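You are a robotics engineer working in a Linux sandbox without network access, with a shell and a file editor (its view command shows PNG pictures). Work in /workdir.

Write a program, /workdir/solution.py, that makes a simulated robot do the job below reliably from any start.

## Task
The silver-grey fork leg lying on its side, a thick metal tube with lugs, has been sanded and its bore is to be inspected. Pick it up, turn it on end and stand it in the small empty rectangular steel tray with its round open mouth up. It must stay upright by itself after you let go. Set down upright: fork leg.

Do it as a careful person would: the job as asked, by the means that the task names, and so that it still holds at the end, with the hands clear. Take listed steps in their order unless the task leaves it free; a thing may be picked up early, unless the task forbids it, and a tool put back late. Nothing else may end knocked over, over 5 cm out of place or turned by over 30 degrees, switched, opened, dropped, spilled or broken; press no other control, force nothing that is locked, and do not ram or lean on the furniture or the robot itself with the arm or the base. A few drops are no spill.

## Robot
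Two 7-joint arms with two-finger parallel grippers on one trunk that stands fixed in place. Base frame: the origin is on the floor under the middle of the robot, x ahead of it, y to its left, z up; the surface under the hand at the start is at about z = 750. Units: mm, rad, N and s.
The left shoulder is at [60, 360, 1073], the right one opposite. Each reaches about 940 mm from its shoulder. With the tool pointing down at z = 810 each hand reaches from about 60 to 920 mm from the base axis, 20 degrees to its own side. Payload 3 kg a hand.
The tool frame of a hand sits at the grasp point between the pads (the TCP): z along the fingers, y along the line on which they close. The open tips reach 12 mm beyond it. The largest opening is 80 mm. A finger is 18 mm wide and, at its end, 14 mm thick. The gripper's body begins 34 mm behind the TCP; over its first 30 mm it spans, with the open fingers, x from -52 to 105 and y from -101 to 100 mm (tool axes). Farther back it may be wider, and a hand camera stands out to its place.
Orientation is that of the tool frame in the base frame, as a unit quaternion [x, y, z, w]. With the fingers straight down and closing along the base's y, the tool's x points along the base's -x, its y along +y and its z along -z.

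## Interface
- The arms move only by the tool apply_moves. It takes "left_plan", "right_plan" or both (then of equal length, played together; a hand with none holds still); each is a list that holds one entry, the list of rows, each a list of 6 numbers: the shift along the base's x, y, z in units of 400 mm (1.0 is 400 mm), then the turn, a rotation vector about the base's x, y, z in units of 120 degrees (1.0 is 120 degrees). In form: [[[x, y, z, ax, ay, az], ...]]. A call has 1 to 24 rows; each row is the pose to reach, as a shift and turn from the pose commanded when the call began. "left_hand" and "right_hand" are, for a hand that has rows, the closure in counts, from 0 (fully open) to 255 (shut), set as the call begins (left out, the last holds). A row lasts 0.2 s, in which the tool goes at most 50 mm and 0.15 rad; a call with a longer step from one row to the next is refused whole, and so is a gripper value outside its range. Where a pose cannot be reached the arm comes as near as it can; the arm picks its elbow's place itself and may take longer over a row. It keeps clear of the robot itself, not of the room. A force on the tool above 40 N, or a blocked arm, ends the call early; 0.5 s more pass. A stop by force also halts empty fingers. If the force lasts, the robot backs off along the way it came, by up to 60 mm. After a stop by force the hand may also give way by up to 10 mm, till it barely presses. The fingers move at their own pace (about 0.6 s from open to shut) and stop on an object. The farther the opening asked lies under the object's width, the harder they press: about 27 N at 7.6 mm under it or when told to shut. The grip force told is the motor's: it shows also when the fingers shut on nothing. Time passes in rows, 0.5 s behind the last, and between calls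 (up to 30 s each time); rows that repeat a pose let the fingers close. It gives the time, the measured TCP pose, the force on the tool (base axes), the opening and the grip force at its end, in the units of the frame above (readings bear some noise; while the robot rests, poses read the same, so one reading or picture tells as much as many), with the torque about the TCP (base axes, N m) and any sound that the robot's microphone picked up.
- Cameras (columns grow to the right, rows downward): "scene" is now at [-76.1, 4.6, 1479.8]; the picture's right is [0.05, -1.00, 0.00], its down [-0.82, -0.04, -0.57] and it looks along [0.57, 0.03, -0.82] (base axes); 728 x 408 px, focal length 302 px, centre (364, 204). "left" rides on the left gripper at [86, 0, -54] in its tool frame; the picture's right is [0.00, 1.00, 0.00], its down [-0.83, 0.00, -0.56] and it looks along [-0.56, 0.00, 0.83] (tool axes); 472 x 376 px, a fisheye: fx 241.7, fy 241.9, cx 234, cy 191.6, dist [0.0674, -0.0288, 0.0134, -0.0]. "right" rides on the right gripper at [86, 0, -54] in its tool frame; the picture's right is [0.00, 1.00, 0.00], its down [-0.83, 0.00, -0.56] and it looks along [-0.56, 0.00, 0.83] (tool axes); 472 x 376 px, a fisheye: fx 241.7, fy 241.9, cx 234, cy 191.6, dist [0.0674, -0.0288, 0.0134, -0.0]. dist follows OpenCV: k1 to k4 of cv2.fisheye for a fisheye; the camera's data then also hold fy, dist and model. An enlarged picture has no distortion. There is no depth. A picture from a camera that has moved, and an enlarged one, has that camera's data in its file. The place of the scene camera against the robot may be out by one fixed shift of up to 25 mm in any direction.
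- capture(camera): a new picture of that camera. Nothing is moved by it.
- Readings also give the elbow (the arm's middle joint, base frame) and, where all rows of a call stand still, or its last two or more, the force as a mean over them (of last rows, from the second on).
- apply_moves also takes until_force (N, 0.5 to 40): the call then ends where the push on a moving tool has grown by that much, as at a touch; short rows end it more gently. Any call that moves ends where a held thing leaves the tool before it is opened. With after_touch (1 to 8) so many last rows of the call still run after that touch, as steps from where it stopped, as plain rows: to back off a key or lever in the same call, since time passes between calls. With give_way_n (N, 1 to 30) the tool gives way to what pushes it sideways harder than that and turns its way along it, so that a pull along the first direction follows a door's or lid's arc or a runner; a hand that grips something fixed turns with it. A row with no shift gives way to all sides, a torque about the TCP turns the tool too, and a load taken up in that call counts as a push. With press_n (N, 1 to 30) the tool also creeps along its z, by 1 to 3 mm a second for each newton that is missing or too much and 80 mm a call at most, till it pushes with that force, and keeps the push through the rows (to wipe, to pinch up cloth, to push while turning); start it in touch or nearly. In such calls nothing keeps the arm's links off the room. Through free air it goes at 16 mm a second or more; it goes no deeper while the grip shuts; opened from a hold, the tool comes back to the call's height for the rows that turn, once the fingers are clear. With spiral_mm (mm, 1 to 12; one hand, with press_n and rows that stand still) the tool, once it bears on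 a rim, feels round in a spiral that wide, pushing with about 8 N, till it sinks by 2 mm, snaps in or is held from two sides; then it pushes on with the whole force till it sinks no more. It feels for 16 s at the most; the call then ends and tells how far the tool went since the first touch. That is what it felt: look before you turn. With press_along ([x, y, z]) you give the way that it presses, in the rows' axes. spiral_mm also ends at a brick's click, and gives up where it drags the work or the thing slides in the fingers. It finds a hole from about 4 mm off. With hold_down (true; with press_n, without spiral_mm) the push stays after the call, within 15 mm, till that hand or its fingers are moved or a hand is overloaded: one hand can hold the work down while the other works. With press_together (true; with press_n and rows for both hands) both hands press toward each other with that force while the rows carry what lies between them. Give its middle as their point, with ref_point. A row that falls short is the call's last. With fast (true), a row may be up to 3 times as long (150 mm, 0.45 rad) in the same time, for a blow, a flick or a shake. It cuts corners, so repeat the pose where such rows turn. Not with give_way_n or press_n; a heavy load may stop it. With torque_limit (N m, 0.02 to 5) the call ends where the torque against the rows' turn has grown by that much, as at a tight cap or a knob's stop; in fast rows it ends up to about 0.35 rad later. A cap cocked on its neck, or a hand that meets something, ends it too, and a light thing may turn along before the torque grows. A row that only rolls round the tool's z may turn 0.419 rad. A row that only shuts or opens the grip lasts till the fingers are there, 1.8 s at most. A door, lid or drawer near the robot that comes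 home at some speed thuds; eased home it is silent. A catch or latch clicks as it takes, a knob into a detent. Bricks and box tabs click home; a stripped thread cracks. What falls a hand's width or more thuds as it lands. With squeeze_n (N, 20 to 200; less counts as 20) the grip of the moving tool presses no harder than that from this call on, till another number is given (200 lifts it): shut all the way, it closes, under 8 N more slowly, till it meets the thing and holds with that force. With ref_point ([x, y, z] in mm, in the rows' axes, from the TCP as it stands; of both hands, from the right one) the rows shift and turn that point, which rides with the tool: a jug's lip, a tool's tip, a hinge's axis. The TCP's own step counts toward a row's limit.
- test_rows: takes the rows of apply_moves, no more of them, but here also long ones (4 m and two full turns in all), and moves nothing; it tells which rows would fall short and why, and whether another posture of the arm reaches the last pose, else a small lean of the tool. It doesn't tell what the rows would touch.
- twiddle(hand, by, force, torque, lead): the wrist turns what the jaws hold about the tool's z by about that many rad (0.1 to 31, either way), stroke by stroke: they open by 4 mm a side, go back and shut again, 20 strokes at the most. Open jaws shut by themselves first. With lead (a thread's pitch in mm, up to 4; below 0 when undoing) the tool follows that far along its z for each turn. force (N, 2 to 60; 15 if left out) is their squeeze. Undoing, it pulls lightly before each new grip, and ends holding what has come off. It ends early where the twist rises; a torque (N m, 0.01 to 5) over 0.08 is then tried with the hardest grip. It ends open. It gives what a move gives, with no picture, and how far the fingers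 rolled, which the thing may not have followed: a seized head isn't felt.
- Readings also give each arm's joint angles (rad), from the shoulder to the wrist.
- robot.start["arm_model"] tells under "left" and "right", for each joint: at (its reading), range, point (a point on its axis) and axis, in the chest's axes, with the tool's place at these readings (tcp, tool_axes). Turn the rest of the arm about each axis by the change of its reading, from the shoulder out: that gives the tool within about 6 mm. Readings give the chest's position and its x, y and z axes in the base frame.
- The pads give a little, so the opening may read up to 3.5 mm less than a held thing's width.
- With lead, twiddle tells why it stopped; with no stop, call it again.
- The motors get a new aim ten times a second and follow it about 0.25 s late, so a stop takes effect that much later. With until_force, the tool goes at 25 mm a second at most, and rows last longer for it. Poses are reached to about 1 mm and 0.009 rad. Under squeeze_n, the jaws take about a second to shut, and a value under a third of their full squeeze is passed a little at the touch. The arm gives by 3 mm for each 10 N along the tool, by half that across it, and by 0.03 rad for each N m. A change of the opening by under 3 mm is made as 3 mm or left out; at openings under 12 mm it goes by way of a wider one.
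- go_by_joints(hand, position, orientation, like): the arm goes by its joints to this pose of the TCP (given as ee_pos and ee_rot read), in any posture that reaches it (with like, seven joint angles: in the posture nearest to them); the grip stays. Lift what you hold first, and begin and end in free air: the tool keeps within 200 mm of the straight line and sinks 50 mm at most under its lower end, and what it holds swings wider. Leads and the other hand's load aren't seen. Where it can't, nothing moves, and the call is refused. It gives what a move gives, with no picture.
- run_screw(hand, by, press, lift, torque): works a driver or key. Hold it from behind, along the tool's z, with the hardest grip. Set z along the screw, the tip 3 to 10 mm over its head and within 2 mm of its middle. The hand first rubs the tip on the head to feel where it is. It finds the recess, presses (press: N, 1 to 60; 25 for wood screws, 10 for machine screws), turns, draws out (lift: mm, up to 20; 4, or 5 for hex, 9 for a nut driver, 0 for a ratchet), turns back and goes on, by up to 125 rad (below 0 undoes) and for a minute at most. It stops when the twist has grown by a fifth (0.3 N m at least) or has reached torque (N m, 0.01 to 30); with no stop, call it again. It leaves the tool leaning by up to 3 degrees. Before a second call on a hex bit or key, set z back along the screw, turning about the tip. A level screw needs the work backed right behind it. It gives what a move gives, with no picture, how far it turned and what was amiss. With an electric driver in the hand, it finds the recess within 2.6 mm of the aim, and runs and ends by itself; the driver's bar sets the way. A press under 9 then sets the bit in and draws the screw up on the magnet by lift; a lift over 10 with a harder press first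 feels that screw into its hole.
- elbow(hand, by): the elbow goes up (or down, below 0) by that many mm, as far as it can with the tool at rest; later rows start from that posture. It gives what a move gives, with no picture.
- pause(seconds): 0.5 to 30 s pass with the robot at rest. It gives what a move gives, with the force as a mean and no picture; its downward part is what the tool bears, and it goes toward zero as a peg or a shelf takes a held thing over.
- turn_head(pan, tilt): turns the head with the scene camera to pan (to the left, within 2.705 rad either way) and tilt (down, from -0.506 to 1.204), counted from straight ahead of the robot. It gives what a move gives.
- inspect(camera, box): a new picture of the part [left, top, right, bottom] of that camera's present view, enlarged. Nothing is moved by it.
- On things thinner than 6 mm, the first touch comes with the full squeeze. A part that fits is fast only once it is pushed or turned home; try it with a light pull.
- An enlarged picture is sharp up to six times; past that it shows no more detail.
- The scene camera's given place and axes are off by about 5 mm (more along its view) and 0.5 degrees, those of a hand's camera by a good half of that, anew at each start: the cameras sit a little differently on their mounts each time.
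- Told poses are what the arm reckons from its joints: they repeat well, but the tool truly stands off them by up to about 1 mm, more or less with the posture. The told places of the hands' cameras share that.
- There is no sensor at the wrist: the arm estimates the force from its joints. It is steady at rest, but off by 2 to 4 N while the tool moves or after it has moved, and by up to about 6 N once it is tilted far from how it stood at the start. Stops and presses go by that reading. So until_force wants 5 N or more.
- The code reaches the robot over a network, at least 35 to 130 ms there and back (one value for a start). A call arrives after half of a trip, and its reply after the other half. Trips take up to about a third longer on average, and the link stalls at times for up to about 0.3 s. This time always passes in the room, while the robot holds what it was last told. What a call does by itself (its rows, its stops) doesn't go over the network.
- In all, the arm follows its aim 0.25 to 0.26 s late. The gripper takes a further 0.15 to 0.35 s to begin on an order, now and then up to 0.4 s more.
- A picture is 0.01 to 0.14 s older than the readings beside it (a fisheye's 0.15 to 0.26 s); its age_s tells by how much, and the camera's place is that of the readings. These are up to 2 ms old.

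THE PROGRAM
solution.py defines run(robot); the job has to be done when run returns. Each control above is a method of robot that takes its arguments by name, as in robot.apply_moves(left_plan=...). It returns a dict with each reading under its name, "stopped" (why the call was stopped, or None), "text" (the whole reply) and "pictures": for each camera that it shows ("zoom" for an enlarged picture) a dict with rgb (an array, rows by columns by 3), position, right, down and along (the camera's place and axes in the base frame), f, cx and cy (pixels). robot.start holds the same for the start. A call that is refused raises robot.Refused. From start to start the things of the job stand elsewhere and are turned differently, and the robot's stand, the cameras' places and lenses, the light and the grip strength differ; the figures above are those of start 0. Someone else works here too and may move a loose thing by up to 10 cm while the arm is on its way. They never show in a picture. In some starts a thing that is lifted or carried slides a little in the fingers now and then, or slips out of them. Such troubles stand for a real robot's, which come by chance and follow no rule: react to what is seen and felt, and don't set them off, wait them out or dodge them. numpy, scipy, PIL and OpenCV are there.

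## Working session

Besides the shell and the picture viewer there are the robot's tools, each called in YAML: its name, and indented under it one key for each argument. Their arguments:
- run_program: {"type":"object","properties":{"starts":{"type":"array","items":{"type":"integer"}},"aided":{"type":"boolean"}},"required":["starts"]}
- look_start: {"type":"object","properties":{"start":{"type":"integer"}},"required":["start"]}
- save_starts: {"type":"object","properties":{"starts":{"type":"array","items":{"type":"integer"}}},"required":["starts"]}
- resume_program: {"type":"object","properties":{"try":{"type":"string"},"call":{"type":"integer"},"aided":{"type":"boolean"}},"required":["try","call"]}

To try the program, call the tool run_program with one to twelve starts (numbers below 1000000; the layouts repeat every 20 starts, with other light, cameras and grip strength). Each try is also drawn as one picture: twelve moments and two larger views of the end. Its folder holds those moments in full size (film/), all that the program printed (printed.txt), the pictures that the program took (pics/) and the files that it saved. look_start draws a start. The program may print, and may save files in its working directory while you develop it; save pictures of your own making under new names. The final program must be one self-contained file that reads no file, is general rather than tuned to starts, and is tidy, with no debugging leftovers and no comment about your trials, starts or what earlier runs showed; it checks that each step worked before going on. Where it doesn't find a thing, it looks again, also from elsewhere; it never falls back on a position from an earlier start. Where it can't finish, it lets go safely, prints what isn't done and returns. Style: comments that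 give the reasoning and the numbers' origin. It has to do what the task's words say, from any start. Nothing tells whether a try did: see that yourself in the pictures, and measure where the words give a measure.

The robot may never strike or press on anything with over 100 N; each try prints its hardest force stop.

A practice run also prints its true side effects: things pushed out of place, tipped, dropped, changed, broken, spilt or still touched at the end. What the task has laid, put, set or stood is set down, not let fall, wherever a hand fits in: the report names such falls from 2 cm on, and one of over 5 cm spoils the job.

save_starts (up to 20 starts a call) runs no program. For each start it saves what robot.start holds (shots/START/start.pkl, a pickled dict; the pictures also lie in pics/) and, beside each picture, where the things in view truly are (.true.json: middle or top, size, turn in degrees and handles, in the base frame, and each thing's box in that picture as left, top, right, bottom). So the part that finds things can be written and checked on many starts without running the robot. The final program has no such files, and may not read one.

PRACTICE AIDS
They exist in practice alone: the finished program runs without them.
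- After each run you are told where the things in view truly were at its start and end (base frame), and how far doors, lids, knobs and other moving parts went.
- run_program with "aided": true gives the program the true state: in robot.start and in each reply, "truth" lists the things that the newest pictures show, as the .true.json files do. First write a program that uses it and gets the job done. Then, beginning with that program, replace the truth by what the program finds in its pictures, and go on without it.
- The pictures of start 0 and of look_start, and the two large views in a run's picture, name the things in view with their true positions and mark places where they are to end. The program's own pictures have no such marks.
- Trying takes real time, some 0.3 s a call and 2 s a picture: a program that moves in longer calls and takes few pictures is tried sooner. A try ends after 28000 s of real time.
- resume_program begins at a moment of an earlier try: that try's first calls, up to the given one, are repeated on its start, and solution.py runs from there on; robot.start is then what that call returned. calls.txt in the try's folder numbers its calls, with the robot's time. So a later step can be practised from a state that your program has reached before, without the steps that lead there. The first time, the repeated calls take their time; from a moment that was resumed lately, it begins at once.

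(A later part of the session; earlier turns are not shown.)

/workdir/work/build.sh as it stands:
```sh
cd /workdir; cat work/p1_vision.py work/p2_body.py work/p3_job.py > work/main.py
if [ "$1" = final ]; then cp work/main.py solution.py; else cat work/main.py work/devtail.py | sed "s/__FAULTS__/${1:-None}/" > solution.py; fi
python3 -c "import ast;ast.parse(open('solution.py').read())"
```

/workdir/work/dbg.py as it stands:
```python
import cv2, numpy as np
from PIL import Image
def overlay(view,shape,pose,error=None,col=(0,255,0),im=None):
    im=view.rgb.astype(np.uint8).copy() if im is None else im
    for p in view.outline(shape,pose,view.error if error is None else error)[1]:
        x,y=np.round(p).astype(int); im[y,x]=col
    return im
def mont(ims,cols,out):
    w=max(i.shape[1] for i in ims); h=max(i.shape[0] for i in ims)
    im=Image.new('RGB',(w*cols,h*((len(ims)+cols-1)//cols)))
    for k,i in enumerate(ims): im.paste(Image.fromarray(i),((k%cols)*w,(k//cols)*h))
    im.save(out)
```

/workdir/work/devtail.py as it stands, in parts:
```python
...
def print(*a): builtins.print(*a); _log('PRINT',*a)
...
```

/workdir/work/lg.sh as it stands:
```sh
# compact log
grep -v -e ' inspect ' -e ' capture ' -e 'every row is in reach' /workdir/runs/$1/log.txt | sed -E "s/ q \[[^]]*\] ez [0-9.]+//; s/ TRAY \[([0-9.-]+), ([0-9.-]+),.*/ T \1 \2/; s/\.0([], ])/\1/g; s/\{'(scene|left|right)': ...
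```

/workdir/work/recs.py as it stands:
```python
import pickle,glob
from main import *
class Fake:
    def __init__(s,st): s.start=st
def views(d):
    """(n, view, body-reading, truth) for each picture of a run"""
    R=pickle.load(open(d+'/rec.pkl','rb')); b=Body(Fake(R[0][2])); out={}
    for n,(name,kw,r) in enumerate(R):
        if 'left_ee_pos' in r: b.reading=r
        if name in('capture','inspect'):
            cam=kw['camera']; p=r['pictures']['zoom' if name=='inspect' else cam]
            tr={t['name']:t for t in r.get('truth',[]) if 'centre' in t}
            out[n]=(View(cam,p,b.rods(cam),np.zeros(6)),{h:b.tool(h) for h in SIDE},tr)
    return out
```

run_program:
  starts: [1000,1003,1001,1002,1005,1008,1009,1010,1011]
  aided: true

```text
start 1000: the program ran to its end; ended at 475 s after 130 calls; force stops 0; side effects: none; picture: runs/013_start1000/film.png
truly, at the start (base frame, mm): fork leg middle [775.0, 146.0, 772.0], turned -103.0 degrees; small steel tray top [490.0, -219.0, 754.0], turned -15.0 degrees; small steel tray middle [490.0, -219.0, 766.0], turned -15.0 degrees; 14 mm socket middle [722.0, 419.0, 769.0], turned -90.0 degrees; wrench battery middle [742.0, -409.0, 784.0], turned -133.0 degrees; red screwdriver middle [677.0, 480.0, 770.0], turned -32.0 degrees; emery cloth strip middle [864.0, 55.0, 757.0], its own corners [[798.0, 98.0, 757.0], [906.0, -8.0, 756.0], [927.0, 9.0, 757.0], [819.0, 116.0, 757.0]], 100% lying open; round red rag middle [871.0, 44.0, 753.0], its own corners [[777.0, 88.0, 753.0], [829.0, -47.0, 753.0], [961.0, 2.0, 753.0], [915.0, 137.0, 753.0]], 100% lying open; blue pliers middle [773.0, 492.0, 764.0], turned 16.0 degrees; club hammer middle [812.0, 557.0, 789.0], turned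 -163.0 degrees; blue pliers handle middle [750.0, 507.0, 763.0], turned to 0.0 degrees (shut 0.0, open 30.0); T-handle socket wrench middle [788.0, 477.0, 765.0], turned -149.0 degrees
truly, at the end (base frame, mm): fork leg middle [651.0, -187.0, 781.0], turned 158.0 degrees; small steel tray top [490.0, -219.0, 754.0], turned -15.0 degrees; small steel tray middle [490.0, -219.0, 766.0], turned -15.0 degrees; wrench battery middle [742.0, -409.0, 784.0], turned -133.0 degrees; wrench battery release key middle [713.0, -456.0, 783.0], turned to -0.0 degrees (shut 0.0, open 12.0); wrench trigger middle [805.0, -502.0, 783.0], slid to -0.0 (shut 0.0, open 7.0); wrench direction switch middle [833.0, -497.0, 783.0], slid to 0.0 (shut 0.0, open 3.0)
truly, parts that move: blue pliers handle turns from 0 (shut) to 30 (open) degrees: 0 at the start, 0 to 0 on the way, 0 at the end; wrench trigger slides from 0 (shut) to 7 (open) mm: -0 at the start, -0 to -0 on the way, -0 at the end; wrench anvil turns from 0 (shut) to 360 (open) degrees: 0 at the start, 0 to 0 on the way, 0 at the end; wrench battery release key turns from 0 (shut) to 12 (open) degrees: -0 at the start, -0 to -0 on the way, -0 at the end; wrench direction switch slides from 0 (shut) to 3 (open) mm: 0 at the start, 0 to 0 on the way, 0 at the end
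FAULT ('place', 135, 0)
Setback: the left hand did not get there: the arm fell short of its aim
Setback: the hand camera does not show the leg
Setback: the hand camera does not show the leg
Setback: the hand camera does not show the leg
Setback: the hand camera does not show the leg
Setback: the hand camera does not show the leg
Setback: the hand camera does not show the leg
Setback: the hand camera does not show the leg
Not done: the fork leg has not been stood upright in the tray.

start 1003: the program ran to its end; ended at 544 s after 246 calls; force stops 0; side effects: none; picture: runs/013_start1003/film.png
truly, at the start (base frame, mm): fork leg middle [775.0, 146.0, 772.0], turned -103.0 degrees; small steel tray top [532.0, -312.0, 754.0], turned -10.0 degrees; small steel tray middle [532.0, -312.0, 766.0], turned -10.0 degrees; wrench battery release key middle [713.0, -456.0, 783.0], turned to -0.0 degrees (shut 0.0, open 12.0); wrench battery middle [742.0, -409.0, 784.0], turned -133.0 degrees; wrench trigger middle [805.0, -502.0, 783.0], slid to -0.0 (shut 0.0, open 7.0); impact wrench middle [813.0, -500.0, 783.0], turned -133.0 degrees; 14 mm socket middle [722.0, 419.0, 769.0], turned -90.0 degrees; wrench anvil middle [784.0, -614.0, 781.0], turned to 0.0 degrees (shut 0.0, open 360.0); emery cloth strip middle [864.0, 55.0, 757.0], its own corners [[798.0, 98.0, 757.0], [906.0, -8.0, 756.0], [927.0, 9.0, 757.0], [819.0, 116.0, 757.0]], 100% lying open; round red rag middle [871.0, 44.0, 753.0], its own corners [[777.0, 88.0, 753.0], [829.0, -47.0, 753.0], [961.0, 2.0, 753.0], [915.0, 137.0, 753.0]], 100% lying open; red screwdriver middle [677.0, 480.0, 770.0], turned -32.0 degrees
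truly, at the end (base frame, mm): fork leg middle [709.0, -124.0, 779.0], turned 45.0 degrees; small steel tray top [532.0, -312.0, 754.0], turned -10.0 degrees; small steel tray middle [532.0, -312.0, 766.0], turned -10.0 degrees; round red rag middle [871.0, 44.0, 753.0], its own corners [[777.0, 88.0, 753.0], [829.0, -47.0, 753.0], [961.0, 2.0, 753.0], [915.0, 137.0, 753.0]], 100% lying open; emery cloth strip middle [864.0, 55.0, 757.0], its own corners [[798.0, 98.0, 757.0], [906.0, -8.0, 756.0], [927.0, 9.0, 757.0], [819.0, 116.0, 757.0]], 100% lying open; wrench battery middle [742.0, -409.0, 784.0], turned -133.0 degrees; wrench battery release key middle [713.0, -456.0, 783.0], turned to -0.0 degrees (shut 0.0, open 12.0); crumpled red rag middle [1041.0, -62.0, 759.0], its own corners [[991.0, -53.0, 755.0], [1026.0, -122.0, 751.0], [1012.0, -91.0, 753.0], [1048.0, 9.0, 769.0]], 50% lying open; wrench trigger middle [805.0, -502.0, 783.0], slid to -0.0 (shut 0.0, open 7.0); wrench direction switch middle [833.0, -497.0, 783.0], slid to 0.0 (shut 0.0, open 3.0); impact wrench middle [813.0, -500.0, 783.0], turned -133.0 degrees
truly, parts that move: wrench battery release key turns from 0 (shut) to 12 (open) degrees: -0 at the start, -0 to -0 on the way, -0 at the end; wrench trigger slides from 0 (shut) to 7 (open) mm: -0 at the start, -0 to -0 on the way, -0 at the end; wrench anvil turns from 0 (shut) to 360 (open) degrees: 0 at the start, 0 to 0 on the way, 0 at the end; blue pliers handle turns from 0 (shut) to 30 (open) degrees: 0 at the start, 0 to 0 on the way, 0 at the end; wrench direction switch slides from 0 (shut) to 3 (open) mm: 0 at the start, 0 to 0 on the way, 0 at the end
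FAULT ('place', 130, 12)
Setback: the left hand did not get there: the arm fell short of its aim
Setback: the tray is out of this hand's reach
Setback: the right hand did not get there: the arm fell short of its aim
Setback: the right hand did not get there: the arm fell short of its aim
Setback: the right hand did not get there: the arm fell short of its aim
Setback: the right hand did not get there: the arm fell short of its aim
Setback: the right hand did not get there: the arm fell short of its aim
Setback: the right hand did not get there: the arm fell short of its aim
Not done: the fork leg has not been stood upright in the tray.

start 1001: the program ran to its end; ended at 115 s after 61 calls; force stops 0; side effects: none; picture: runs/013_start1001/film.png
truly, at the start (base frame, mm): fork leg middle [775.0, 96.0, 772.0], turned -103.0 degrees; small steel tray top [500.0, -391.0, 754.0], turned 151.0 degrees; small steel tray middle [500.0, -391.0, 766.0], turned 151.0 degrees; wrench battery release key middle [713.0, -506.0, 783.0], turned to -0.0 degrees (shut 0.0, open 12.0); wrench battery middle [742.0, -460.0, 784.0], turned -133.0 degrees; wrench trigger middle [805.0, -552.0, 783.0], slid to -0.0 (shut 0.0, open 7.0); 14 mm socket middle [722.0, 368.0, 769.0], turned -90.0 degrees; impact wrench middle [813.0, -550.0, 783.0], turned -133.0 degrees; wrench anvil middle [784.0, -664.0, 781.0], turned to 0.0 degrees (shut 0.0, open 360.0); emery cloth strip middle [864.0, 5.0, 757.0], its own corners [[798.0, 48.0, 757.0], [906.0, -59.0, 756.0], [927.0, -41.0, 757.0], [819.0, 66.0, 757.0]], 100% lying open; red screwdriver middle [677.0, 430.0, 770.0], turned -32.0 degrees; round red rag middle [871.0, -6.0, 753.0], its own corners [[777.0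, 38.0, 753.0], [829.0, -97.0, 753.0], [961.0, -48.0, 753.0], [915.0, 87.0, 753.0]], 100% lying open; blue pliers middle [773.0, 442.0, 764.0], turned 16.0 degrees; club hammer middle [812.0, 507.0, 789.0], turned -163.0 degrees
truly, at the end (base frame, mm): fork leg middle [500.0, -389.0, 916.0], turned -114.0 degrees; small steel tray top [500.0, -391.0, 754.0], turned 151.0 degrees; small steel tray middle [500.0, -391.0, 766.0], turned 151.0 degrees; wrench battery middle [742.0, -460.0, 784.0], turned -133.0 degrees; wrench battery release key middle [713.0, -506.0, 783.0], turned to -0.0 degrees (shut 0.0, open 12.0); wrench trigger middle [805.0, -552.0, 783.0], slid to -0.0 (shut 0.0, open 7.0); wrench direction switch middle [833.0, -547.0, 783.0], slid to 0.0 (shut 0.0, open 3.0); impact wrench middle [813.0, -550.0, 783.0], turned -133.0 degrees
truly, parts that move: wrench battery release key turns from 0 (shut) to 12 (open) degrees: -0 at the start, -0 to -0 on the way, -0 at the end; wrench trigger slides from 0 (shut) to 7 (open) mm: -0 at the start, -0 to -0 on the way, -0 at the end; wrench anvil turns from 0 (shut) to 360 (open) degrees: 0 at the start, 0 to 0 on the way, 0 at the end; blue pliers handle turns from 0 (shut) to 30 (open) degrees: 0 at the start, 0 to 0 on the way, 0 at the end; wrench direction switch slides from 0 (shut) to 3 (open) mm: 0 at the start, 0 to 0 on the way, 0 at the end
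FAULT ('drop', 2)
Setback: dev drop
The fork leg stands upright in the tray, mouth up.

start 1002: the program ran to its end; ended at 116 s after 61 calls; force stops 0; side effects: none; picture: runs/013_start1002/film.png
truly, at the start (base frame, mm): fork leg middle [775.0, 196.0, 772.0], turned -103.0 degrees; small steel tray top [456.0, -54.0, 754.0], turned 1.0 degrees; small steel tray middle [456.0, -54.0, 766.0], turned 1.0 degrees; wrench battery middle [742.0, -360.0, 784.0], turned -133.0 degrees; red screwdriver middle [677.0, 530.0, 770.0], turned -32.0 degrees; 14 mm socket middle [723.0, 468.0, 769.0], turned -90.0 degrees
truly, at the end (base frame, mm): fork leg middle [455.0, -55.0, 916.0], turned -86.0 degrees; small steel tray top [456.0, -54.0, 754.0], turned 1.0 degrees; small steel tray middle [456.0, -54.0, 766.0], turned 1.0 degrees
truly, parts that move: blue pliers handle turns from 0 (shut) to 30 (open) degrees: 0 at the start, 0 to 0 on the way, 0 at the end
FAULT ('drop', 3)
Setback: dev drop
The fork leg stands upright in the tray, mouth up.

start 1005: the program ran to its end; ended at 76 s after 60 calls; force stops 0; side effects: none; picture: runs/013_start1005/film.png
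truly, at the start (base frame, mm): fork leg middle [825.0, 146.0, 772.0], turned -103.0 degrees; small steel tray top [567.0, -273.0, 754.0], turned 80.0 degrees; small steel tray middle [567.0, -273.0, 766.0], turned 80.0 degrees; wrench battery middle [792.0, -409.0, 784.0], turned -133.0 degrees; wrench battery release key middle [763.0, -456.0, 783.0], turned to -0.0 degrees (shut 0.0, open 12.0); 14 mm socket middle [772.0, 419.0, 769.0], turned -90.0 degrees; red screwdriver middle [727.0, 480.0, 770.0], turned -32.0 degrees; impact wrench middle [863.0, -500.0, 783.0], turned -133.0 degrees
truly, at the end (base frame, mm): fork leg middle [567.0, -272.0, 916.0], turned -104.0 degrees; small steel tray top [567.0, -273.0, 754.0], turned 80.0 degrees; small steel tray middle [567.0, -273.0, 766.0], turned 80.0 degrees; wrench battery middle [792.0, -409.0, 784.0], turned -133.0 degrees; wrench battery release key middle [763.0, -456.0, 783.0], turned to -0.0 degrees (shut 0.0, open 12.0); emery cloth strip middle [914.0, 55.0, 757.0], its own corners [[848.0, 98.0, 757.0], [956.0, -8.0, 756.0], [977.0, 9.0, 757.0], [869.0, 116.0, 757.0]], 100% lying open; round red rag middle [921.0, 44.0, 753.0], its own corners [[827.0, 88.0, 753.0], [879.0, -47.0, 753.0], [1011.0, 2.0, 753.0], [965.0, 137.0, 753.0]], 100% lying open
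truly, parts that move: wrench battery release key turns from 0 (shut) to 12 (open) degrees: -0 at the start, -0 to -0 on the way, -0 at the end; blue pliers handle turns from 0 (shut) to 30 (open) degrees: 0 at the start, 0 to 0 on the way, 0 at the end; wrench trigger slides from 0 (shut) to 7 (open) mm: -0 at the start, -0 to -0 on the way, -0 at the end; wrench direction switch slides from 0 (shut) to 3 (open) mm: 0 at the start, 0 to 0 on the way, 0 at the end
FAULT ('leg', 60, -70, 25)
The fork leg stands upright in the tray, mouth up.

start 1008: the program ran to its end; ended at 142 s after 79 calls; force stops 0; side effects: none; picture: runs/013_start1008/film.png
truly, at the start (base frame, mm): fork leg middle [825.0, 146.0, 772.0], turned -103.0 degrees; small steel tray top [548.0, -158.0, 754.0], turned 74.0 degrees; small steel tray middle [548.0, -158.0, 766.0], turned 74.0 degrees; wrench battery middle [792.0, -410.0, 784.0], turned -133.0 degrees; wrench battery release key middle [763.0, -456.0, 783.0], turned to -0.0 degrees (shut 0.0, open 12.0); red screwdriver middle [727.0, 480.0, 770.0], turned -32.0 degrees; 14 mm socket middle [773.0, 418.0, 769.0], turned -90.0 degrees
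truly, at the end (base frame, mm): fork leg middle [546.0, -157.0, 916.0], turned -95.0 degrees; small steel tray top [548.0, -158.0, 754.0], turned 74.0 degrees; small steel tray middle [548.0, -158.0, 766.0], turned 74.0 degrees; emery cloth strip middle [914.0, 55.0, 757.0], its own corners [[848.0, 98.0, 757.0], [956.0, -9.0, 756.0], [977.0, 9.0, 757.0], [869.0, 116.0, 757.0]], 100% lying open; round red rag middle [921.0, 44.0, 753.0], its own corners [[827.0, 88.0, 753.0], [879.0, -47.0, 753.0], [1011.0, 2.0, 753.0], [965.0, 137.0, 753.0]], 100% lying open
truly, parts that move: wrench battery release key turns from 0 (shut) to 12 (open) degrees: -0 at the start, -0 to -0 on the way, -0 at the end; blue pliers handle turns from 0 (shut) to 30 (open) degrees: 0 at the start, 0 to 0 on the way, 0 at the end
FAULT ('late', 30, 0)
Setback: the leg is no longer where it was seen
Setback: the left hand did not get there: stopped in row 5 (left hand): the held thing left the tool; the commanded pose is now the measured one
The fork leg stands upright in the tray, mouth up.

start 1009: the program ran to its end; ended at 296 s after 164 calls; force stops 0; side effects: none; picture: runs/013_start1009/film.png
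truly, at the start (base frame, mm): fork leg middle [725.0, 146.0, 772.0], turned -103.0 degrees; small steel tray top [534.0, -186.0, 754.0], turned -89.0 degrees; small steel tray middle [534.0, -186.0, 766.0], turned -89.0 degrees; wrench battery middle [692.0, -409.0, 784.0], turned -133.0 degrees; wrench trigger middle [755.0, -502.0, 783.0], slid to -0.0 (shut 0.0, open 7.0); impact wrench middle [763.0, -500.0, 783.0], turned -133.0 degrees; 14 mm socket middle [672.0, 419.0, 769.0], turned -90.0 degrees; red screwdriver middle [627.0, 480.0, 770.0], turned -32.0 degrees; round red rag middle [821.0, 44.0, 753.0], its own corners [[727.0, 88.0, 753.0], [779.0, -47.0, 753.0], [911.0, 2.0, 753.0], [865.0, 137.0, 753.0]], 100% lying open; emery cloth strip middle [814.0, 55.0, 757.0], its own corners [[748.0, 98.0, 757.0], [856.0, -8.0, 756.0], [877.0, 9.0, 757.0], [769.0, 116.0, 757.0]], 100% lying open; wrench anvil middle [734.0, -614.0, 781.0], turned to 0.0 degrees (shut 0.0, open 360.0)
truly, at the end (base frame, mm): fork leg middle [531.0, -185.0, 916.0], turned -97.0 degrees; small steel tray top [534.0, -186.0, 754.0], turned -89.0 degrees; small steel tray middle [534.0, -186.0, 766.0], turned -89.0 degrees; emery cloth strip middle [814.0, 55.0, 757.0], its own corners [[748.0, 98.0, 757.0], [856.0, -8.0, 756.0], [877.0, 9.0, 757.0], [769.0, 116.0, 757.0]], 100% lying open; round red rag middle [821.0, 44.0, 753.0], its own corners [[727.0, 88.0, 753.0], [779.0, -47.0, 753.0], [911.0, 2.0, 753.0], [865.0, 137.0, 753.0]], 100% lying open; wrench battery middle [692.0, -409.0, 784.0], turned -133.0 degrees; wrench battery release key middle [663.0, -456.0, 783.0], turned to -0.0 degrees (shut 0.0, open 12.0)
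truly, parts that move: wrench trigger slides from 0 (shut) to 7 (open) mm: -0 at the start, -0 to -0 on the way, -0 at the end; wrench anvil turns from 0 (shut) to 360 (open) degrees: 0 at the start, 0 to 0 on the way, 0 at the end; blue pliers handle turns from 0 (shut) to 30 (open) degrees: 0 at the start, 0 to 0 on the way, -0 at the end; wrench battery release key turns from 0 (shut) to 12 (open) degrees: -0 at the start, -0 to -0 on the way, -0 at the end
FAULT ('layback',)
Setback: the left hand did not get there: stopped in row 10 (left hand): the held thing left the tool; the commanded pose is now the measured one
Setback: the left hand did not get there: stopped in row 5 (left hand): the held thing left the tool; the commanded pose is now the measured one
Setback: dev layback
Setback: no hand can bring the leg from there to the tray
Setback: the left hand did not get there: stopped in row 9 (left hand): the held thing left the tool; the commanded pose is now the measured one
The fork leg stands upright in the tray, mouth up.

start 1010: the program ran to its end; ended at 116 s after 60 calls; force stops 0; side effects: none; picture: runs/013_start1010/film.png
truly, at the start (base frame, mm): fork leg middle [775.0, 146.0, 772.0], turned -103.0 degrees; small steel tray top [525.0, -104.0, 754.0], turned -28.0 degrees; small steel tray middle [525.0, -104.0, 766.0], turned -28.0 degrees; wrench battery middle [742.0, -410.0, 784.0], turned -133.0 degrees
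truly, at the end (base frame, mm): fork leg middle [524.0, -104.0, 916.0], turned -88.0 degrees; small steel tray top [525.0, -104.0, 754.0], turned -28.0 degrees; small steel tray middle [525.0, -104.0, 766.0], turned -28.0 degrees; emery cloth strip middle [864.0, 55.0, 757.0], its own corners [[798.0, 98.0, 757.0], [906.0, -9.0, 756.0], [927.0, 9.0, 757.0], [819.0, 116.0, 757.0]], 100% lying open; round red rag middle [871.0, 44.0, 753.0], its own corners [[777.0, 88.0, 753.0], [829.0, -47.0, 753.0], [961.0, 2.0, 753.0], [915.0, 137.0, 753.0]], 100% lying open
truly, parts that move: blue pliers handle turns from 0 (shut) to 30 (open) degrees: 0 at the start, 0 to 0 on the way, 0 at the end; wrench battery release key turns from 0 (shut) to 12 (open) degrees: -0 at the start, -0 to -0 on the way, -0 at the end
FAULT ('joints',)
Setback: dev joints
The fork leg stands upright in the tray, mouth up.

start 1011: the program ran to its end; ended at 113 s after 61 calls; force stops 0; side effects: none; picture: runs/013_start1011/film.png
truly, at the start (base frame, mm): fork leg middle [825.0, 146.0, 772.0], turned -103.0 degrees; small steel tray top [595.0, 19.0, 754.0], turned -9.0 degrees; small steel tray middle [595.0, 19.0, 766.0], turned -9.0 degrees; 14 mm socket middle [772.0, 419.0, 769.0], turned -90.0 degrees; red screwdriver middle [727.0, 480.0, 770.0], turned -32.0 degrees; club hammer middle [862.0, 557.0, 789.0], turned -163.0 degrees; blue pliers middle [823.0, 492.0, 764.0], turned 16.0 degrees; blue pliers handle middle [800.0, 507.0, 763.0], turned to 0.0 degrees (shut 0.0, open 30.0); ratchet handle middle [779.0, 572.0, 804.0], turned -165.0 degrees; T-handle socket wrench middle [838.0, 477.0, 765.0], turned -149.0 degrees
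truly, at the end (base frame, mm): fork leg middle [596.0, 19.0, 916.0], turned -79.0 degrees; small steel tray top [595.0, 19.0, 754.0], turned -9.0 degrees; small steel tray middle [595.0, 19.0, 766.0], turned -9.0 degrees; emery cloth strip middle [914.0, 55.0, 757.0], its own corners [[848.0, 98.0, 757.0], [956.0, -8.0, 756.0], [977.0, 9.0, 757.0], [869.0, 116.0, 757.0]], 100% lying open; round red rag middle [921.0, 44.0, 753.0], its own corners [[827.0, 88.0, 753.0], [879.0, -47.0, 753.0], [1011.0, 2.0, 753.0], [965.0, 137.0, 753.0]], 100% lying open
truly, parts that move: blue pliers handle turns from 0 (shut) to 30 (open) degrees: 0 at the start, 0 to 0 on the way, 0 at the end
FAULT ('drop', 1)
Setback: dev drop
The fork leg stands upright in the tray, mouth up.
```

```bash
cd /workdir/work && sh lg.sh 013_start1000 | sed -n '/ 255}/,$p' | head -42 | cut -c1-165; echo; sh lg.sh 013_start1003 | sed -n '/ 255}/,$p' | grep -v "tray_near\|fit$" | head -75 | cut -c1-165
```

```text
18 left 5 {'left_hand': 255} t 41.3 [772.1, 132.4, 773.1] Fz 2 gap 38.9 39 LEG [775, 146, 772] -103 tilt 89
19 left 11 t 44.1 [771.6, 132.6, 872] Fz -7.9 gap 38.9 38.6 LEG [775, 147, 871] -128 tilt 89
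20 left 17 t 48.5 [645.1, -198.8, 867.4] Fz -6.6 gap 38.9 39.1 LEG [649, -185, 866] -105 tilt 86 T 490 -219.0
PRINT Setback: the left hand did not get there: the arm fell short of its aim
21 pause LEG [648, -185, 866] -106 tilt 86 T 490 -219.0
22 left 13 t 51.5 [643.2, -197.5, 942.1] Fz -3.8 gap 38.9 38.9 LEG [647, -184, 940] -100 tilt 84 T 490 -219.0
23 left 17 {'until_force': 10} t 58.4 [642.7, -196.9, 800.7] Fz -5.6 gap 38.9 39.1 stopped in row 16 (left hand): the force on the tool changed by as much as LEG [64
24 left 5 {'left_hand': 45} t 60.5 [642.5, -196.7, 800.7] Fz 0.2 gap 65.8 0 LEG [651, -187, 781] 158 tilt 92 T 490 -219.0
25 left 9 t 62.9 [642.9, -194.6, 879.9] Fz -0.4 gap 65.8 0.1 LEG [651, -187, 781] 158 tilt 92 T 490 -219.0
26 left 24 t 69.1 [331.6, 679.3, 1229.8] Fz 0.4 gap 65.8 0.1 LEG [651, -187, 781] 158 tilt 92
 best [0.96] [ 493.2 -221.8 745.2] hd 74.9 lean 89.8 others [0.73 0.68] roll -0 tray_near
 best [0.55] [ 568.6 -158.8 816.2] hd 73.1 lean 91.5 others [0.47 0.47] roll 10 lying_leg_near
 best [0.6] [ 650. -176.4 772.3] hd 72.3 lean 91.9 others [0.6 0.56] roll 27 lying_leg_near
34 right 14 {'right_hand': 45} t 90.8 [568, -177.2, 967.7] Fz -0.5 gap 66.1 0.1 LEG [651, -187, 781] 158 tilt 92 T 490 -219.0
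 best [0.48] [ 625.9 -218.7 771. ] hd -108.4 lean 90.1 others [0.48 0.47] roll 95 lying_leg_near
 best [0.56] [ 625.9 -190.7 783.9] hd 70.4 lean 92.8 others [0.55 0.54] roll 59 lying_leg_near
36 right 7 {'right_hand': 45} t 103.9 [592.3, -235.1, 967.8] Fz -1.1 gap 66.1 0 LEG [651, -187, 781] 158 tilt 92 T 490 -219.0
 best [0.57] [ 615.2 -182.7 801.3] hd 73.5 lean 75.6 others [0.55 0.54] roll -96 lying_leg_near
 best [0.57] [ 628. -162.1 785.3] hd 69.2 lean 93 others [0.57 0.55] roll 85 lying_leg_near
PRINT Setback: the hand camera does not show the leg
38 pause LEG [651, -187, 781] 158 tilt 92 T 490 -219.0
39 right 8 t 119.5 [592.2, -234.2, 1047.4] Fz -1.9 gap 66.1 0 LEG [651, -187, 781] 158 tilt 92 T 490 -219.0
40 right 13 t 122.7 [329.9, -679.6, 1230.5] Fz -1.5 gap 66.1 0.1 LEG [651, -187, 781] 158 tilt 92
 best [0.96] [ 493.2 -221.7 745.2] hd 74.9 lean 89.8 others [0.72 0.68] roll -0 tray_near
 best [0.55] [ 565.3 -160.2 819.3] hd 71.8 lean 92.9 others [0.47 0.47] roll 9 lying_leg_near
 best [0.6] [ 649.4 -176.6 771.6] hd 73.3 lean 91.7 others [0.6 0.56] roll -152 lying_leg_near
 best [0.55] [ 633.8 -174.9 783.4] hd 82.7 lean 82.1 others [0.52 0.47] roll 7 lying_leg_near
 best [0.64] [ 635. -174.8 781.7] hd 82.2 lean 81.8 others [0.61 0.58] roll 35 lying_leg_near
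50 right 14 {'right_hand': 45} t 156 [552.7, -173.6, 976.5] Fz 0.3 gap 66.1 0.1 LEG [651, -187, 781] 158 tilt 92 T 490 -219.0
 best [0.53] [ 639.3 -198.4 761.8] hd -110.3 lean 87.3 others [0.5 0.5] roll 93 lying_leg_near
 best [0.58] [ 626.6 -190.4 783.8] hd 69.2 lean 94.9 others [0.57 0.57] roll 57 lying_leg_near
52 right 7 {'right_hand': 45} t 168.6 [577.9, -232.9, 976.9] Fz -1.6 gap 66.1 0.1 LEG [651, -187, 781] 158 tilt 92 T 490 -219.0
 best [0.54] [ 623.2 -166.9 797.4] hd 72.5 lean 79.5 others [0.52 0.51] roll 83 lying_leg_near
 best [0.54] [ 623.2 -166.9 797.4] hd 72.5 lean 79.5 others [0.53 0.52] roll 83 lying_leg_near
PRINT Setback: the hand camera does not show the leg
54 pause LEG [651, -187, 781] 158 tilt 92 T 490 -219.0
55 right 9 t 182.1 [577.5, -232.9, 1056.3] Fz -1.4 gap 66.1 0.1 LEG [651, -187, 781] 158 tilt 92 T 490 -219.0
56 right 13 t 185.3 [329.7, -679.9, 1229.3] Fz -0.6 gap 66.1 0.1 LEG [651, -187, 781] 158 tilt 92
 best [0.96] [ 493.2 -221.7 745.2] hd 74.9 lean 89.8 others [0.72 0.68] roll -0 tray_near
 best [0.56] [ 570. -165.5 813. ] hd 71.3 lean 93.2 others [0.48 0.47] roll 10 lying_leg_near
 best [0.6] [ 648.9 -176. 773.3] hd 71.6 lean 92.8 others [0.6 0.57] roll 30 lying_leg_near
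64 right 14 {'right_hand': 45} t 206 [567.3, -176.5, 968.7] Fz -1 gap 66.1 0 LEG [651, -187, 781] 158 tilt 92 T 490 -219.0

18 left 5 {'left_hand': 255} t 40.2 [771.8, 131.2, 772.4] Fz 0.1 gap 39 30.1 LEG [775, 146, 772] -103 tilt 89
19 left 11 t 43 [771.7, 132.1, 873.2] Fz -6.6 gap 39 30.2 LEG [775, 147, 873] -104 tilt 89
20 left 20 t 46.1 [704.7, -131, 870] Fz -5.4 gap 39 29.9 LEG [706, -115, 869] -96 tilt 88 T 532 -312.0
PRINT Setback: the left hand did not get there: the arm fell short of its aim
21 pause LEG [706, -115, 869] -95 tilt 88 T 532 -312.0
22 left 19 t 48.8 [703, -129.9, 929] Fz -6.4 gap 39 29.6 LEG [704, -114, 928] -88 tilt 88 T 532 -312.0
23 left 16 {'until_force': 10} t 55.4 [701.1, -128.4, 783.8] Fz -6.4 gap 38.8 29.8 LEG [702, -113, 783] -89 tilt 88 T 532 -312.0
24 left 5 {'left_hand': 45} t 57.4 [701, -128.4, 783.7] Fz -0.1 gap 66 0 LEG [701, -115, 779] 48 tilt 92 T 532 -312.0
25 left 9 t 59.7 [701.3, -125.8, 864.1] Fz -0.2 gap 66 0 LEG [701, -115, 779] 48 tilt 92 T 532 -312.0
26 left 23 t 65.1 [329.7, 679.5, 1229.8] Fz 0 gap 66 0 LEG [701, -115, 779] 48 tilt 92
 best [0.87] [ 697.6 -140.2 768.9] hd -95.9 lean 91 others [0.79 0.72] roll 1 lying_leg_near
33 test_rows left hand would fall short: row 2, 3, 4 (row 2: the arm is stretched; short by 11 mm and 0.14 rad; another posture of the arm reaches the last pose)
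34 test_rows left hand would fall short: row 2, 3, 4 (row 2: the arm is stretched; short by 11 mm and 0.14 rad; another posture of the arm reaches the last pose)
35 test_rows left hand would fall short: row 2, 3, 4 (row 2: the arm is stretched; short by 11 mm and 0.14 rad; another posture of the arm reaches the last pose)
37 right 15 {'right_hand': 45} t 78.7 [615.5, -141.3, 964.3] Fz 1.7 gap 66 0 LEG [701, -115, 779] 48 tilt 92 T 532 -312.0
 best [0.78] [ 702.6 -132.7 775.7] hd -95.8 lean 91.6 others [0.68 0.65] roll 1 lying_leg_near
40 right 15 t 85.7 [703.1, -134.9, 837] Fz 1.6 gap 66 0 LEG [701, -115, 779] 48 tilt 92 T 532 -312.0
 match check_unmoved [0.69] [ 702.6 -128.2 777.3] mid [ 704.4 -111.8 777.7] hd -96.1 lean 91.5 {}
 match pick [0.78 0.69] [ 700.2 -129.7 777.4] mid [ 701.9 -113.3 777.9] hd -95.9 lean 91.6 
42 right 2 t 87.7 [701.1, -130.8, 817.8] Fz 1.4 gap 66 0 LEG [701, -115, 779] 48 tilt 92 T 532 -312.0
43 right 4 {'until_force': 10} t 89.8 [700.6, -129.8, 777.7] Fz 1.5 gap 66 0.1 LEG [701, -115, 779] 48 tilt 92 T 532 -312.0
 match check_unmoved [0.69] [ 698.7 -129.2 777. ] mid [ 700.4 -112.8 777.4] hd -95.9 lean 91.4 
45 right 5 {'right_hand': 255} t 91.9 [700.2, -129.8, 777.6] Fz 1.3 gap 39 30.6 LEG [702, -115, 779] 70 tilt 92 T 532 -312.0
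46 right 9 t 94.3 [700.2, -130, 863.1] Fz -5.9 gap 39 30.5 LEG [702, -115, 864] 74 tilt 91 T 532 -312.0
48 right 24 t 101.3 [596.8, -240.5, 902.1] Fz -4.8 gap 38.8 29.8 LEG [582, -238, 900] -6 tilt 79 T 532 -312.0
49 right 23 t 107.6 [522, -320, 997] Fz -4.3 gap 38.8 30.2 LEG [522, -321, 982] 53 tilt 1 T 532 -312.0
 best [0.59 0.63] [ 524.4 -322.6 995.1] hd -112.4 lean 0.8 others [] roll 166 measure_held
53 test_rows right hand would fall short: row 4 (row 4: joint 5, 6 at its end (1 is at the shoulder); short by 19 mm and 0 rad; another posture of the arm reac
54 test_rows right hand would fall short: row 2, 3, 4 (row 2: joint 5, 6 at its end (1 is at the shoulder); short by 16 mm and 0.087 rad; another posture of the 
55 test_rows right hand would fall short: row 2, 3, 4 (row 2: joint 2 at its end (1 is at the shoulder); short by 22 mm and 0.122 rad; another posture of the arm
56 test_rows right hand would fall short: row 2, 3, 4 (row 2: joint 6 at its end (1 is at the shoulder); short by 36 mm and 0.367 rad; another posture of the arm
57 test_rows right hand would fall short: row 2, 3, 4 (row 2: joint 2 at its end (1 is at the shoulder); short by 37 mm and 0.367 rad; another posture of the arm
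58 test_rows right hand would fall short: row 2, 3, 4 (row 2: joint 6 at its end (1 is at the shoulder); short by 41 mm and 0.628 rad; another posture of the arm
59 test_rows right hand would fall short: row 2, 3, 4 (row 2: joint 2 at its end (1 is at the shoulder); short by 42 mm and 0.628 rad; another posture of the arm
PRINT Setback: the tray is out of this hand's reach
60 pause LEG [522, -321, 982] 53 tilt 1 T 532 -312.0
61 right 18 t 117.9 [560.1, -278.6, 1081.6] Fz -3.8 gap 38.8 29.9 LEG [551, -282, 1071] 22 tilt 41 T 532 -312.0
62 right 18 t 122 [625.3, -210.5, 963.9] Fz -4.9 gap 38.8 29.8 LEG [613, -202, 965] -107 tilt 90 T 532 -312.0
63 right 17 t 126 [700.4, -129.8, 963.3] Fz -5 gap 38.8 30.5 LEG [702, -115, 964] 161 tilt 90 T 532 -312.0
64 right 20 {'until_force': 10} t 134.4 [701.1, -129.4, 778.8] Fz -2 gap 38.8 29.9 stopped in row 20 (right hand): the force on the tool changed by as much as LEG [7
65 right 5 {'right_hand': 45} t 136.2 [700.4, -129.7, 778.2] Fz 1.3 gap 66 0 LEG [702, -115, 779] 50 tilt 92 T 532 -312.0
66 right 8 t 138.3 [699.6, -132.8, 858.2] Fz 0.6 gap 66 0.1 LEG [702, -115, 779] 50 tilt 92 T 532 -312.0
67 right 18 t 143.2 [329.8, -679.2, 1229.7] Fz 1.5 gap 66 0 LEG [702, -115, 779] 50 tilt 92
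 best [0.87] [ 704.5 -134.7 777.9] hd -96.2 lean 91 others [0.81 0.72] roll 1 lying_leg_near
74 test_rows left hand would fall short: row 2, 3, 4 (row 2: the arm is stretched; short by 14 mm and 0.175 rad; another posture of the arm reaches the last pose
75 test_rows left hand would fall short: row 2, 3, 4 (row 2: the arm is stretched; short by 14 mm and 0.175 rad; another posture of the arm reaches the last pose
76 test_rows left hand would fall short: row 2, 3, 4 (row 2: the arm is stretched; short by 14 mm and 0.175 rad; another posture of the arm reaches the last pose
78 right 15 {'right_hand': 45} t 155.4 [621.4, -133.4, 971.4] Fz 0.6 gap 66 0.1 LEG [702, -115, 779] 50 tilt 92 T 532 -312.0
 best [0.78] [ 703. -127.9 777.1] hd -95.7 lean 92.1 others [0.68 0.63] roll 1 lying_leg_near
81 right 15 t 163.3 [702.1, -130.5, 836.3] Fz 0.6 gap 66 0 LEG [702, -115, 779] 50 tilt 92 T 532 -312.0
 match check_unmoved [0.68] [ 699.9 -129.9 777.2] mid [ 701.6 -113.5 777.7] hd -96 lean 91.6 
 match pick [0.78 0.68] [ 702.4 -130.8 777.2] mid [ 704.1 -114.4 777.7] hd -96 lean 91.6 
83 right 2 t 164.6 [701.4, -132.5, 816.9] Fz 1.6 gap 66 0 LEG [702, -115, 779] 50 tilt 92 T 532 -312.0
84 right 5 {'until_force': 10} t 166.7 [701.7, -130.8, 777] Fz 0.9 gap 66 0 LEG [702, -115, 779] 50 tilt 92 T 532 -312.0
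 match check_unmoved [0.71] [ 702.5 -130.4 777.4] mid [ 704.2 -114. 777.9] hd -96.1 lean 91.5 
86 right 5 {'right_hand': 255} t 168.8 [701.3, -130.6, 776.7] Fz 1.1 gap 39.2 29.9 LEG [703, -115, 779] 76 tilt 92 T 532 -312.0
87 right 9 t 171.2 [701.4, -131.2, 861.8] Fz -5.9 gap 38.8 29.7 LEG [703, -115, 863] -129 tilt 90 T 532 -312.0
89 right 24 t 177.7 [602.1, -237.3, 899.6] Fz -5.5 gap 38.8 30.2 LEG [587, -235, 898] -6 tilt 78 T 532 -312.0
90 right 23 t 180.8 [580.2, -260.4, 960.1] Fz -5.1 gap 38.8 30.1 LEG [567, -263, 953] 11 tilt 55 T 532 -312.0
PRINT Setback: the right hand did not get there: the arm fell short of its aim
91 pause LEG [567, -263, 952] 11 tilt 55 T 532 -312.0
92 right 21 t 188.2 [618.1, -223.5, 961.5] Fz -5.1 gap 38.8 30.5 LEG [604, -218, 963] -24 tilt 89 T 532 -312.0
93 right 20 t 192.8 [703, -131.5, 962.9] Fz -4.5 gap 38.8 29.7 LEG [705, -116, 964] -97 tilt 89 T 532 -312.0
94 right 20 {'until_force': 10} t 201 [702.9, -131.8, 779.1] Fz -3.3 gap 38.8 30.2 stopped in row 20 (right hand): the force on the tool changed by as much as LEG [7
95 right 5 {'right_hand': 45} t 203 [702.4, -131.3, 778.8] Fz 1.1 gap 66 0.1 LEG [704, -117, 779] 55 tilt 92 T 532 -312.0
96 right 9 t 205.3 [701.9, -133.7, 859.5] Fz 0.5 gap 66 0 LEG [704, -117, 779] 55 tilt 92 T 532 -312.0
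97 right 18 t 209.5 [329, -678.7, 1229.9] Fz 0.3 gap 66 0.1 LEG [704, -117, 779] 55 tilt 92
 best [0.87] [ 706.6 -136.6 777.6] hd -96.3 lean 91.1 others [0.83 0.72] roll 1 lying_leg_near
104 test_rows left hand would fall short: row 2, 3, 4 (row 2: the arm is stretched; short by 18 mm and 0.244 rad; another posture of the arm reaches the last pose
105 test_rows left hand would fall short: row 2, 3, 4 (row 2: the arm is stretched; short by 18 mm and 0.244 rad; another posture of the arm reaches the last pose
106 test_rows left hand would fall short: row 2, 3, 4 (row 2: the arm is stretched; short by 18 mm and 0.244 rad; another posture of the arm reaches the last pose
108 right 15 {'right_hand': 45} t 222.4 [624.8, -137.5, 972.8] Fz 0.9 gap 66 0.1 LEG [704, -117, 779] 55 tilt 92 T 532 -312.0
 best [0.78] [ 703.6 -134.6 776.6] hd -96.2 lean 91.7 others [0.69 0.64] roll 0 lying_leg_near
111 right 14 t 229.9 [702.9, -135.5, 836.9] Fz 1.8 gap 66 0.1 LEG [704, -117, 779] 55 tilt 92 T 532 -312.0
 match check_unmoved [0.69] [ 704. -132.3 776.9] mid [ 705.8 -115.9 777.3] hd -96.3 lean 91.6 
```

View /workdir/runs/013_start1003/film.png

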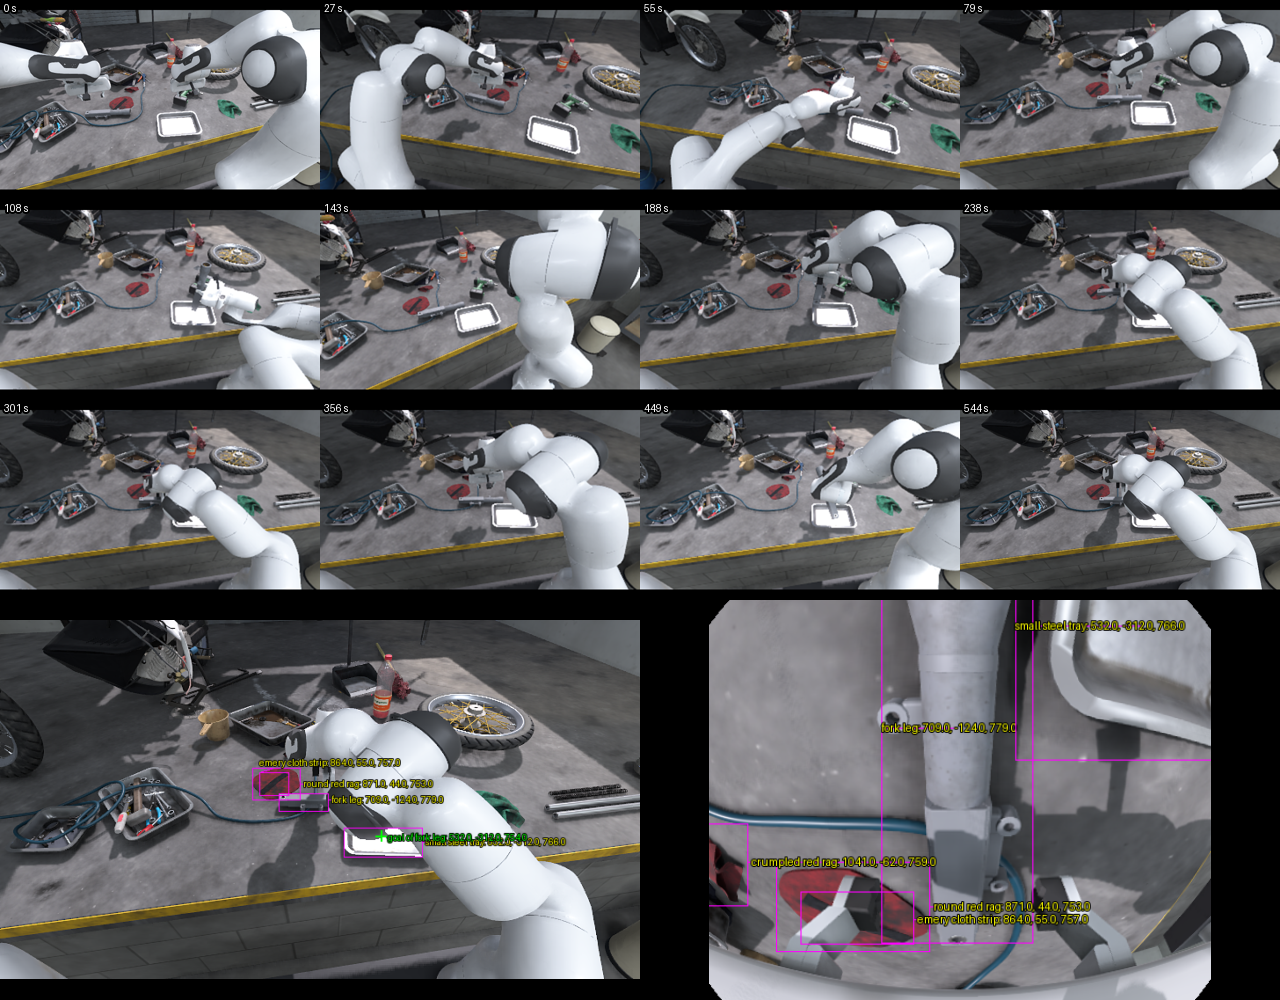

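```bash
cd /workdir/work && sh build.sh && grep -E "^(45|46|48|49|86|87|89|90|118|119|120|121) " ../runs/013_start1003/log.txt | sed -E 's/LEG.*//' | cut -c1-200; sed -n '/dev layback/,$p' ../runs/013_start1009/log.txt | grep -v "inspect\|capture" | sed -E "s/ q \[[^]]*\] ez [0-9.]+//; s/ TRAY.*//" | awk '!/would fall short/ || (++n<3)' | head -22 | cut -c1-180; cat > t11.py <<'EOF'
from recs import *
from dbg import *
W=views('../runs/013_start1000'); ks=[k for k in sorted(W) if 27<k<56]
print([(k,W[k][0].camera) for k in ks])
sel=[ks[2],35,37,51]
pickle.dump([W[k][0] for k in sel],open('fall1.pkl','wb'))
mont([W[k][0].rgb.astype(np.uint8)[:400,:640] for k in sel],2,'a.png')
EOF
python3 t11.py
```

```text
45 right 5 {'right_hand': 255} t 91.9 [700.2, -129.8, 777.6] Fz 1.3 gap 39.0 30.6 q [0.0, 0.8, 0.3, 1.7, -0.3, 0.7, -0.9] ez 1223.9  
46 right 9  t 94.3 [700.2, -130.0, 863.1] Fz -5.9 gap 39.0 30.5 q [0.0, 0.7, 0.4, 1.7, -0.3, 0.8, -1.0] ez 1269.1  
48 right 24  t 101.3 [596.8, -240.5, 902.1] Fz -4.8 gap 38.8 29.8 q [-0.5, 0.3, 0.7, 2.3, -0.5, 0.5, -2.4] ez 1359.0  
49 right 23  t 107.6 [522.0, -320.0, 997.0] Fz -4.3 gap 38.8 30.2 q [-1.6, 1.5, 1.2, 2.3, -2.4, -0.4, -2.6] ez 1066.9  
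86 right 5 {'right_hand': 255} t 168.8 [701.3, -130.6, 776.7] Fz 1.1 gap 39.2 29.9 q [-2.2, -1.0, 2.4, 1.6, 0.9, 0.9, -1.6] ez 1188.1  
87 right 9  t 171.2 [701.4, -131.2, 861.8] Fz -5.9 gap 38.8 29.7 q [-2.1, -0.9, 2.3, 1.6, 0.8, 1.0, -1.5] ez 1234.1  
89 right 24  t 177.7 [602.1, -237.3, 899.6] Fz -5.5 gap 38.8 30.2 q [-2.1, -0.3, 2.3, 2.3, 0.4, 0.4, -3.0] ez 1352.1  
90 right 23  t 180.8 [580.2, -260.4, 960.1] Fz -5.1 gap 38.8 30.1 q [-2.3, -0.0, 2.6, 2.6, 0.6, -0.1, -3.6] ez 1385.2  
118 capture right 
119 right 24  t 244.4 [602.8, -239.0, 900.2] Fz -5.5 gap 38.8 29.6 q [-2.1, -0.3, 2.4, 2.3, 0.4, 0.5, -3.0] ez 1353.0  
120 right 23  t 247.3 [581.1, -261.3, 960.4] Fz -6.3 gap 38.8 30.3 q [-2.4, -0.0, 2.7, 2.6, 0.6, -0.1, -3.6] ez 1386.1  
121 pause  
PRINT Setback: dev layback
73 pause  LEG [532.0, -185.0, 916.0] -97.0 tilt 0
74 left 16  t 148.0 [589.4, -80.0, 1094.5] Fz -1.6 gap 38.8 40.6  LEG [591.0, -72.0, 1081.0] -98.0 tilt 29
75 left 16  t 151.9 [726.5, 122.5, 971.6] Fz -3.8 gap 38.8 41.2  LEG [730.0, 138.0, 972.0] -92.0 tilt 88
76 left 20 {'until_force': 10} t 160.5 [726.3, 123.2, 772.1] Fz -3.6 gap 38.8 40.8  LEG [730.0, 139.0, 772.0] -95.0 tilt 89
77 left 5 {'left_hand': 45} t 162.9 [726.2, 123.3, 772.0] Fz 1.4 gap 66.0 0.1  LEG [730.0, 139.0, 772.0] -101.0 tilt 89
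78 left 9  t 165.3 [726.3, 124.7, 851.8] Fz 1.3 gap 66.0 0.0  LEG [730.0, 139.0, 772.0] -101.0 tilt 89
79 left 18  t 170.2 [330.7, 679.3, 1230.3] Fz 0.7 gap 66.0 0.2  LEG [730.0, 139.0, 772.0] -101.0 tilt 89
   best [0.96] [ 532.2 -184.6  749.9] hd 1.2 lean 90.4 others [0.66 0.6 ] roll 0 tray_near
   best [0.81] [723.3 121.9 772.8] hd -101.2 lean 88.8 others [0.73 0.64] roll -0 lying_leg_near
86 test_rows every row is in reach
87 left 16 {'left_hand': 45} t 183.7 [641.8, 120.5, 967.0] Fz 2.8 gap 66.0 0.0  LEG [730.0, 139.0, 772.0] -101.0 tilt 89
   best [0.79] [728.3 124.1 775. ] hd -100.7 lean 89.2 others [0.69 0.65] roll -0 lying_leg_near
89 test_rows left hand would fall short: row 3, 4 (row 3: joint 1, 7 at its end (1 is at the shoulder); short by 98.0 mm and 0.017 rad; another posture of the arm 
90 test_rows left hand would fall short: row 3, 4, 13 (row 3: joint 1, 7 at its end (1 is at the shoulder); short by 98.0 mm and 0.017 rad; another posture of the 
PRINT Setback: no hand can bring the leg from there to the tray
104 pause  LEG [730.0, 139.0, 772.0] -101.0 tilt 89
105 left 9  t 193.5 [640.9, 122.2, 1046.7] Fz 0.3 gap 66.0 0.0  LEG [730.0, 139.0, 772.0] -101.0 tilt 89
106 left 15  t 197.2 [329.5, 680.0, 1229.9] Fz 2.1 gap 66.0 0.1  LEG [730.0, 139.0, 772.0] -101.0 tilt 89
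   best [0.96] [ 532.  -184.6  750.1] hd 1.1 lean 90.5 others [0.66 0.6 ] roll 0 tray_near
   best [0.81] [723.2 122.  772.9] hd -101.2 lean 88.8 others [0.76 0.64] roll -1 lying_leg_near
113 test_rows every row is in reach
[(28, 'scene'), (30, 'scene'), (32, 'scene'), (35, 'right'), (37, 'right'), (42, 'scene'), (44, 'scene'), (46, 'scene'), (48, 'scene'), (51, 'right'), (53, 'right')]
```

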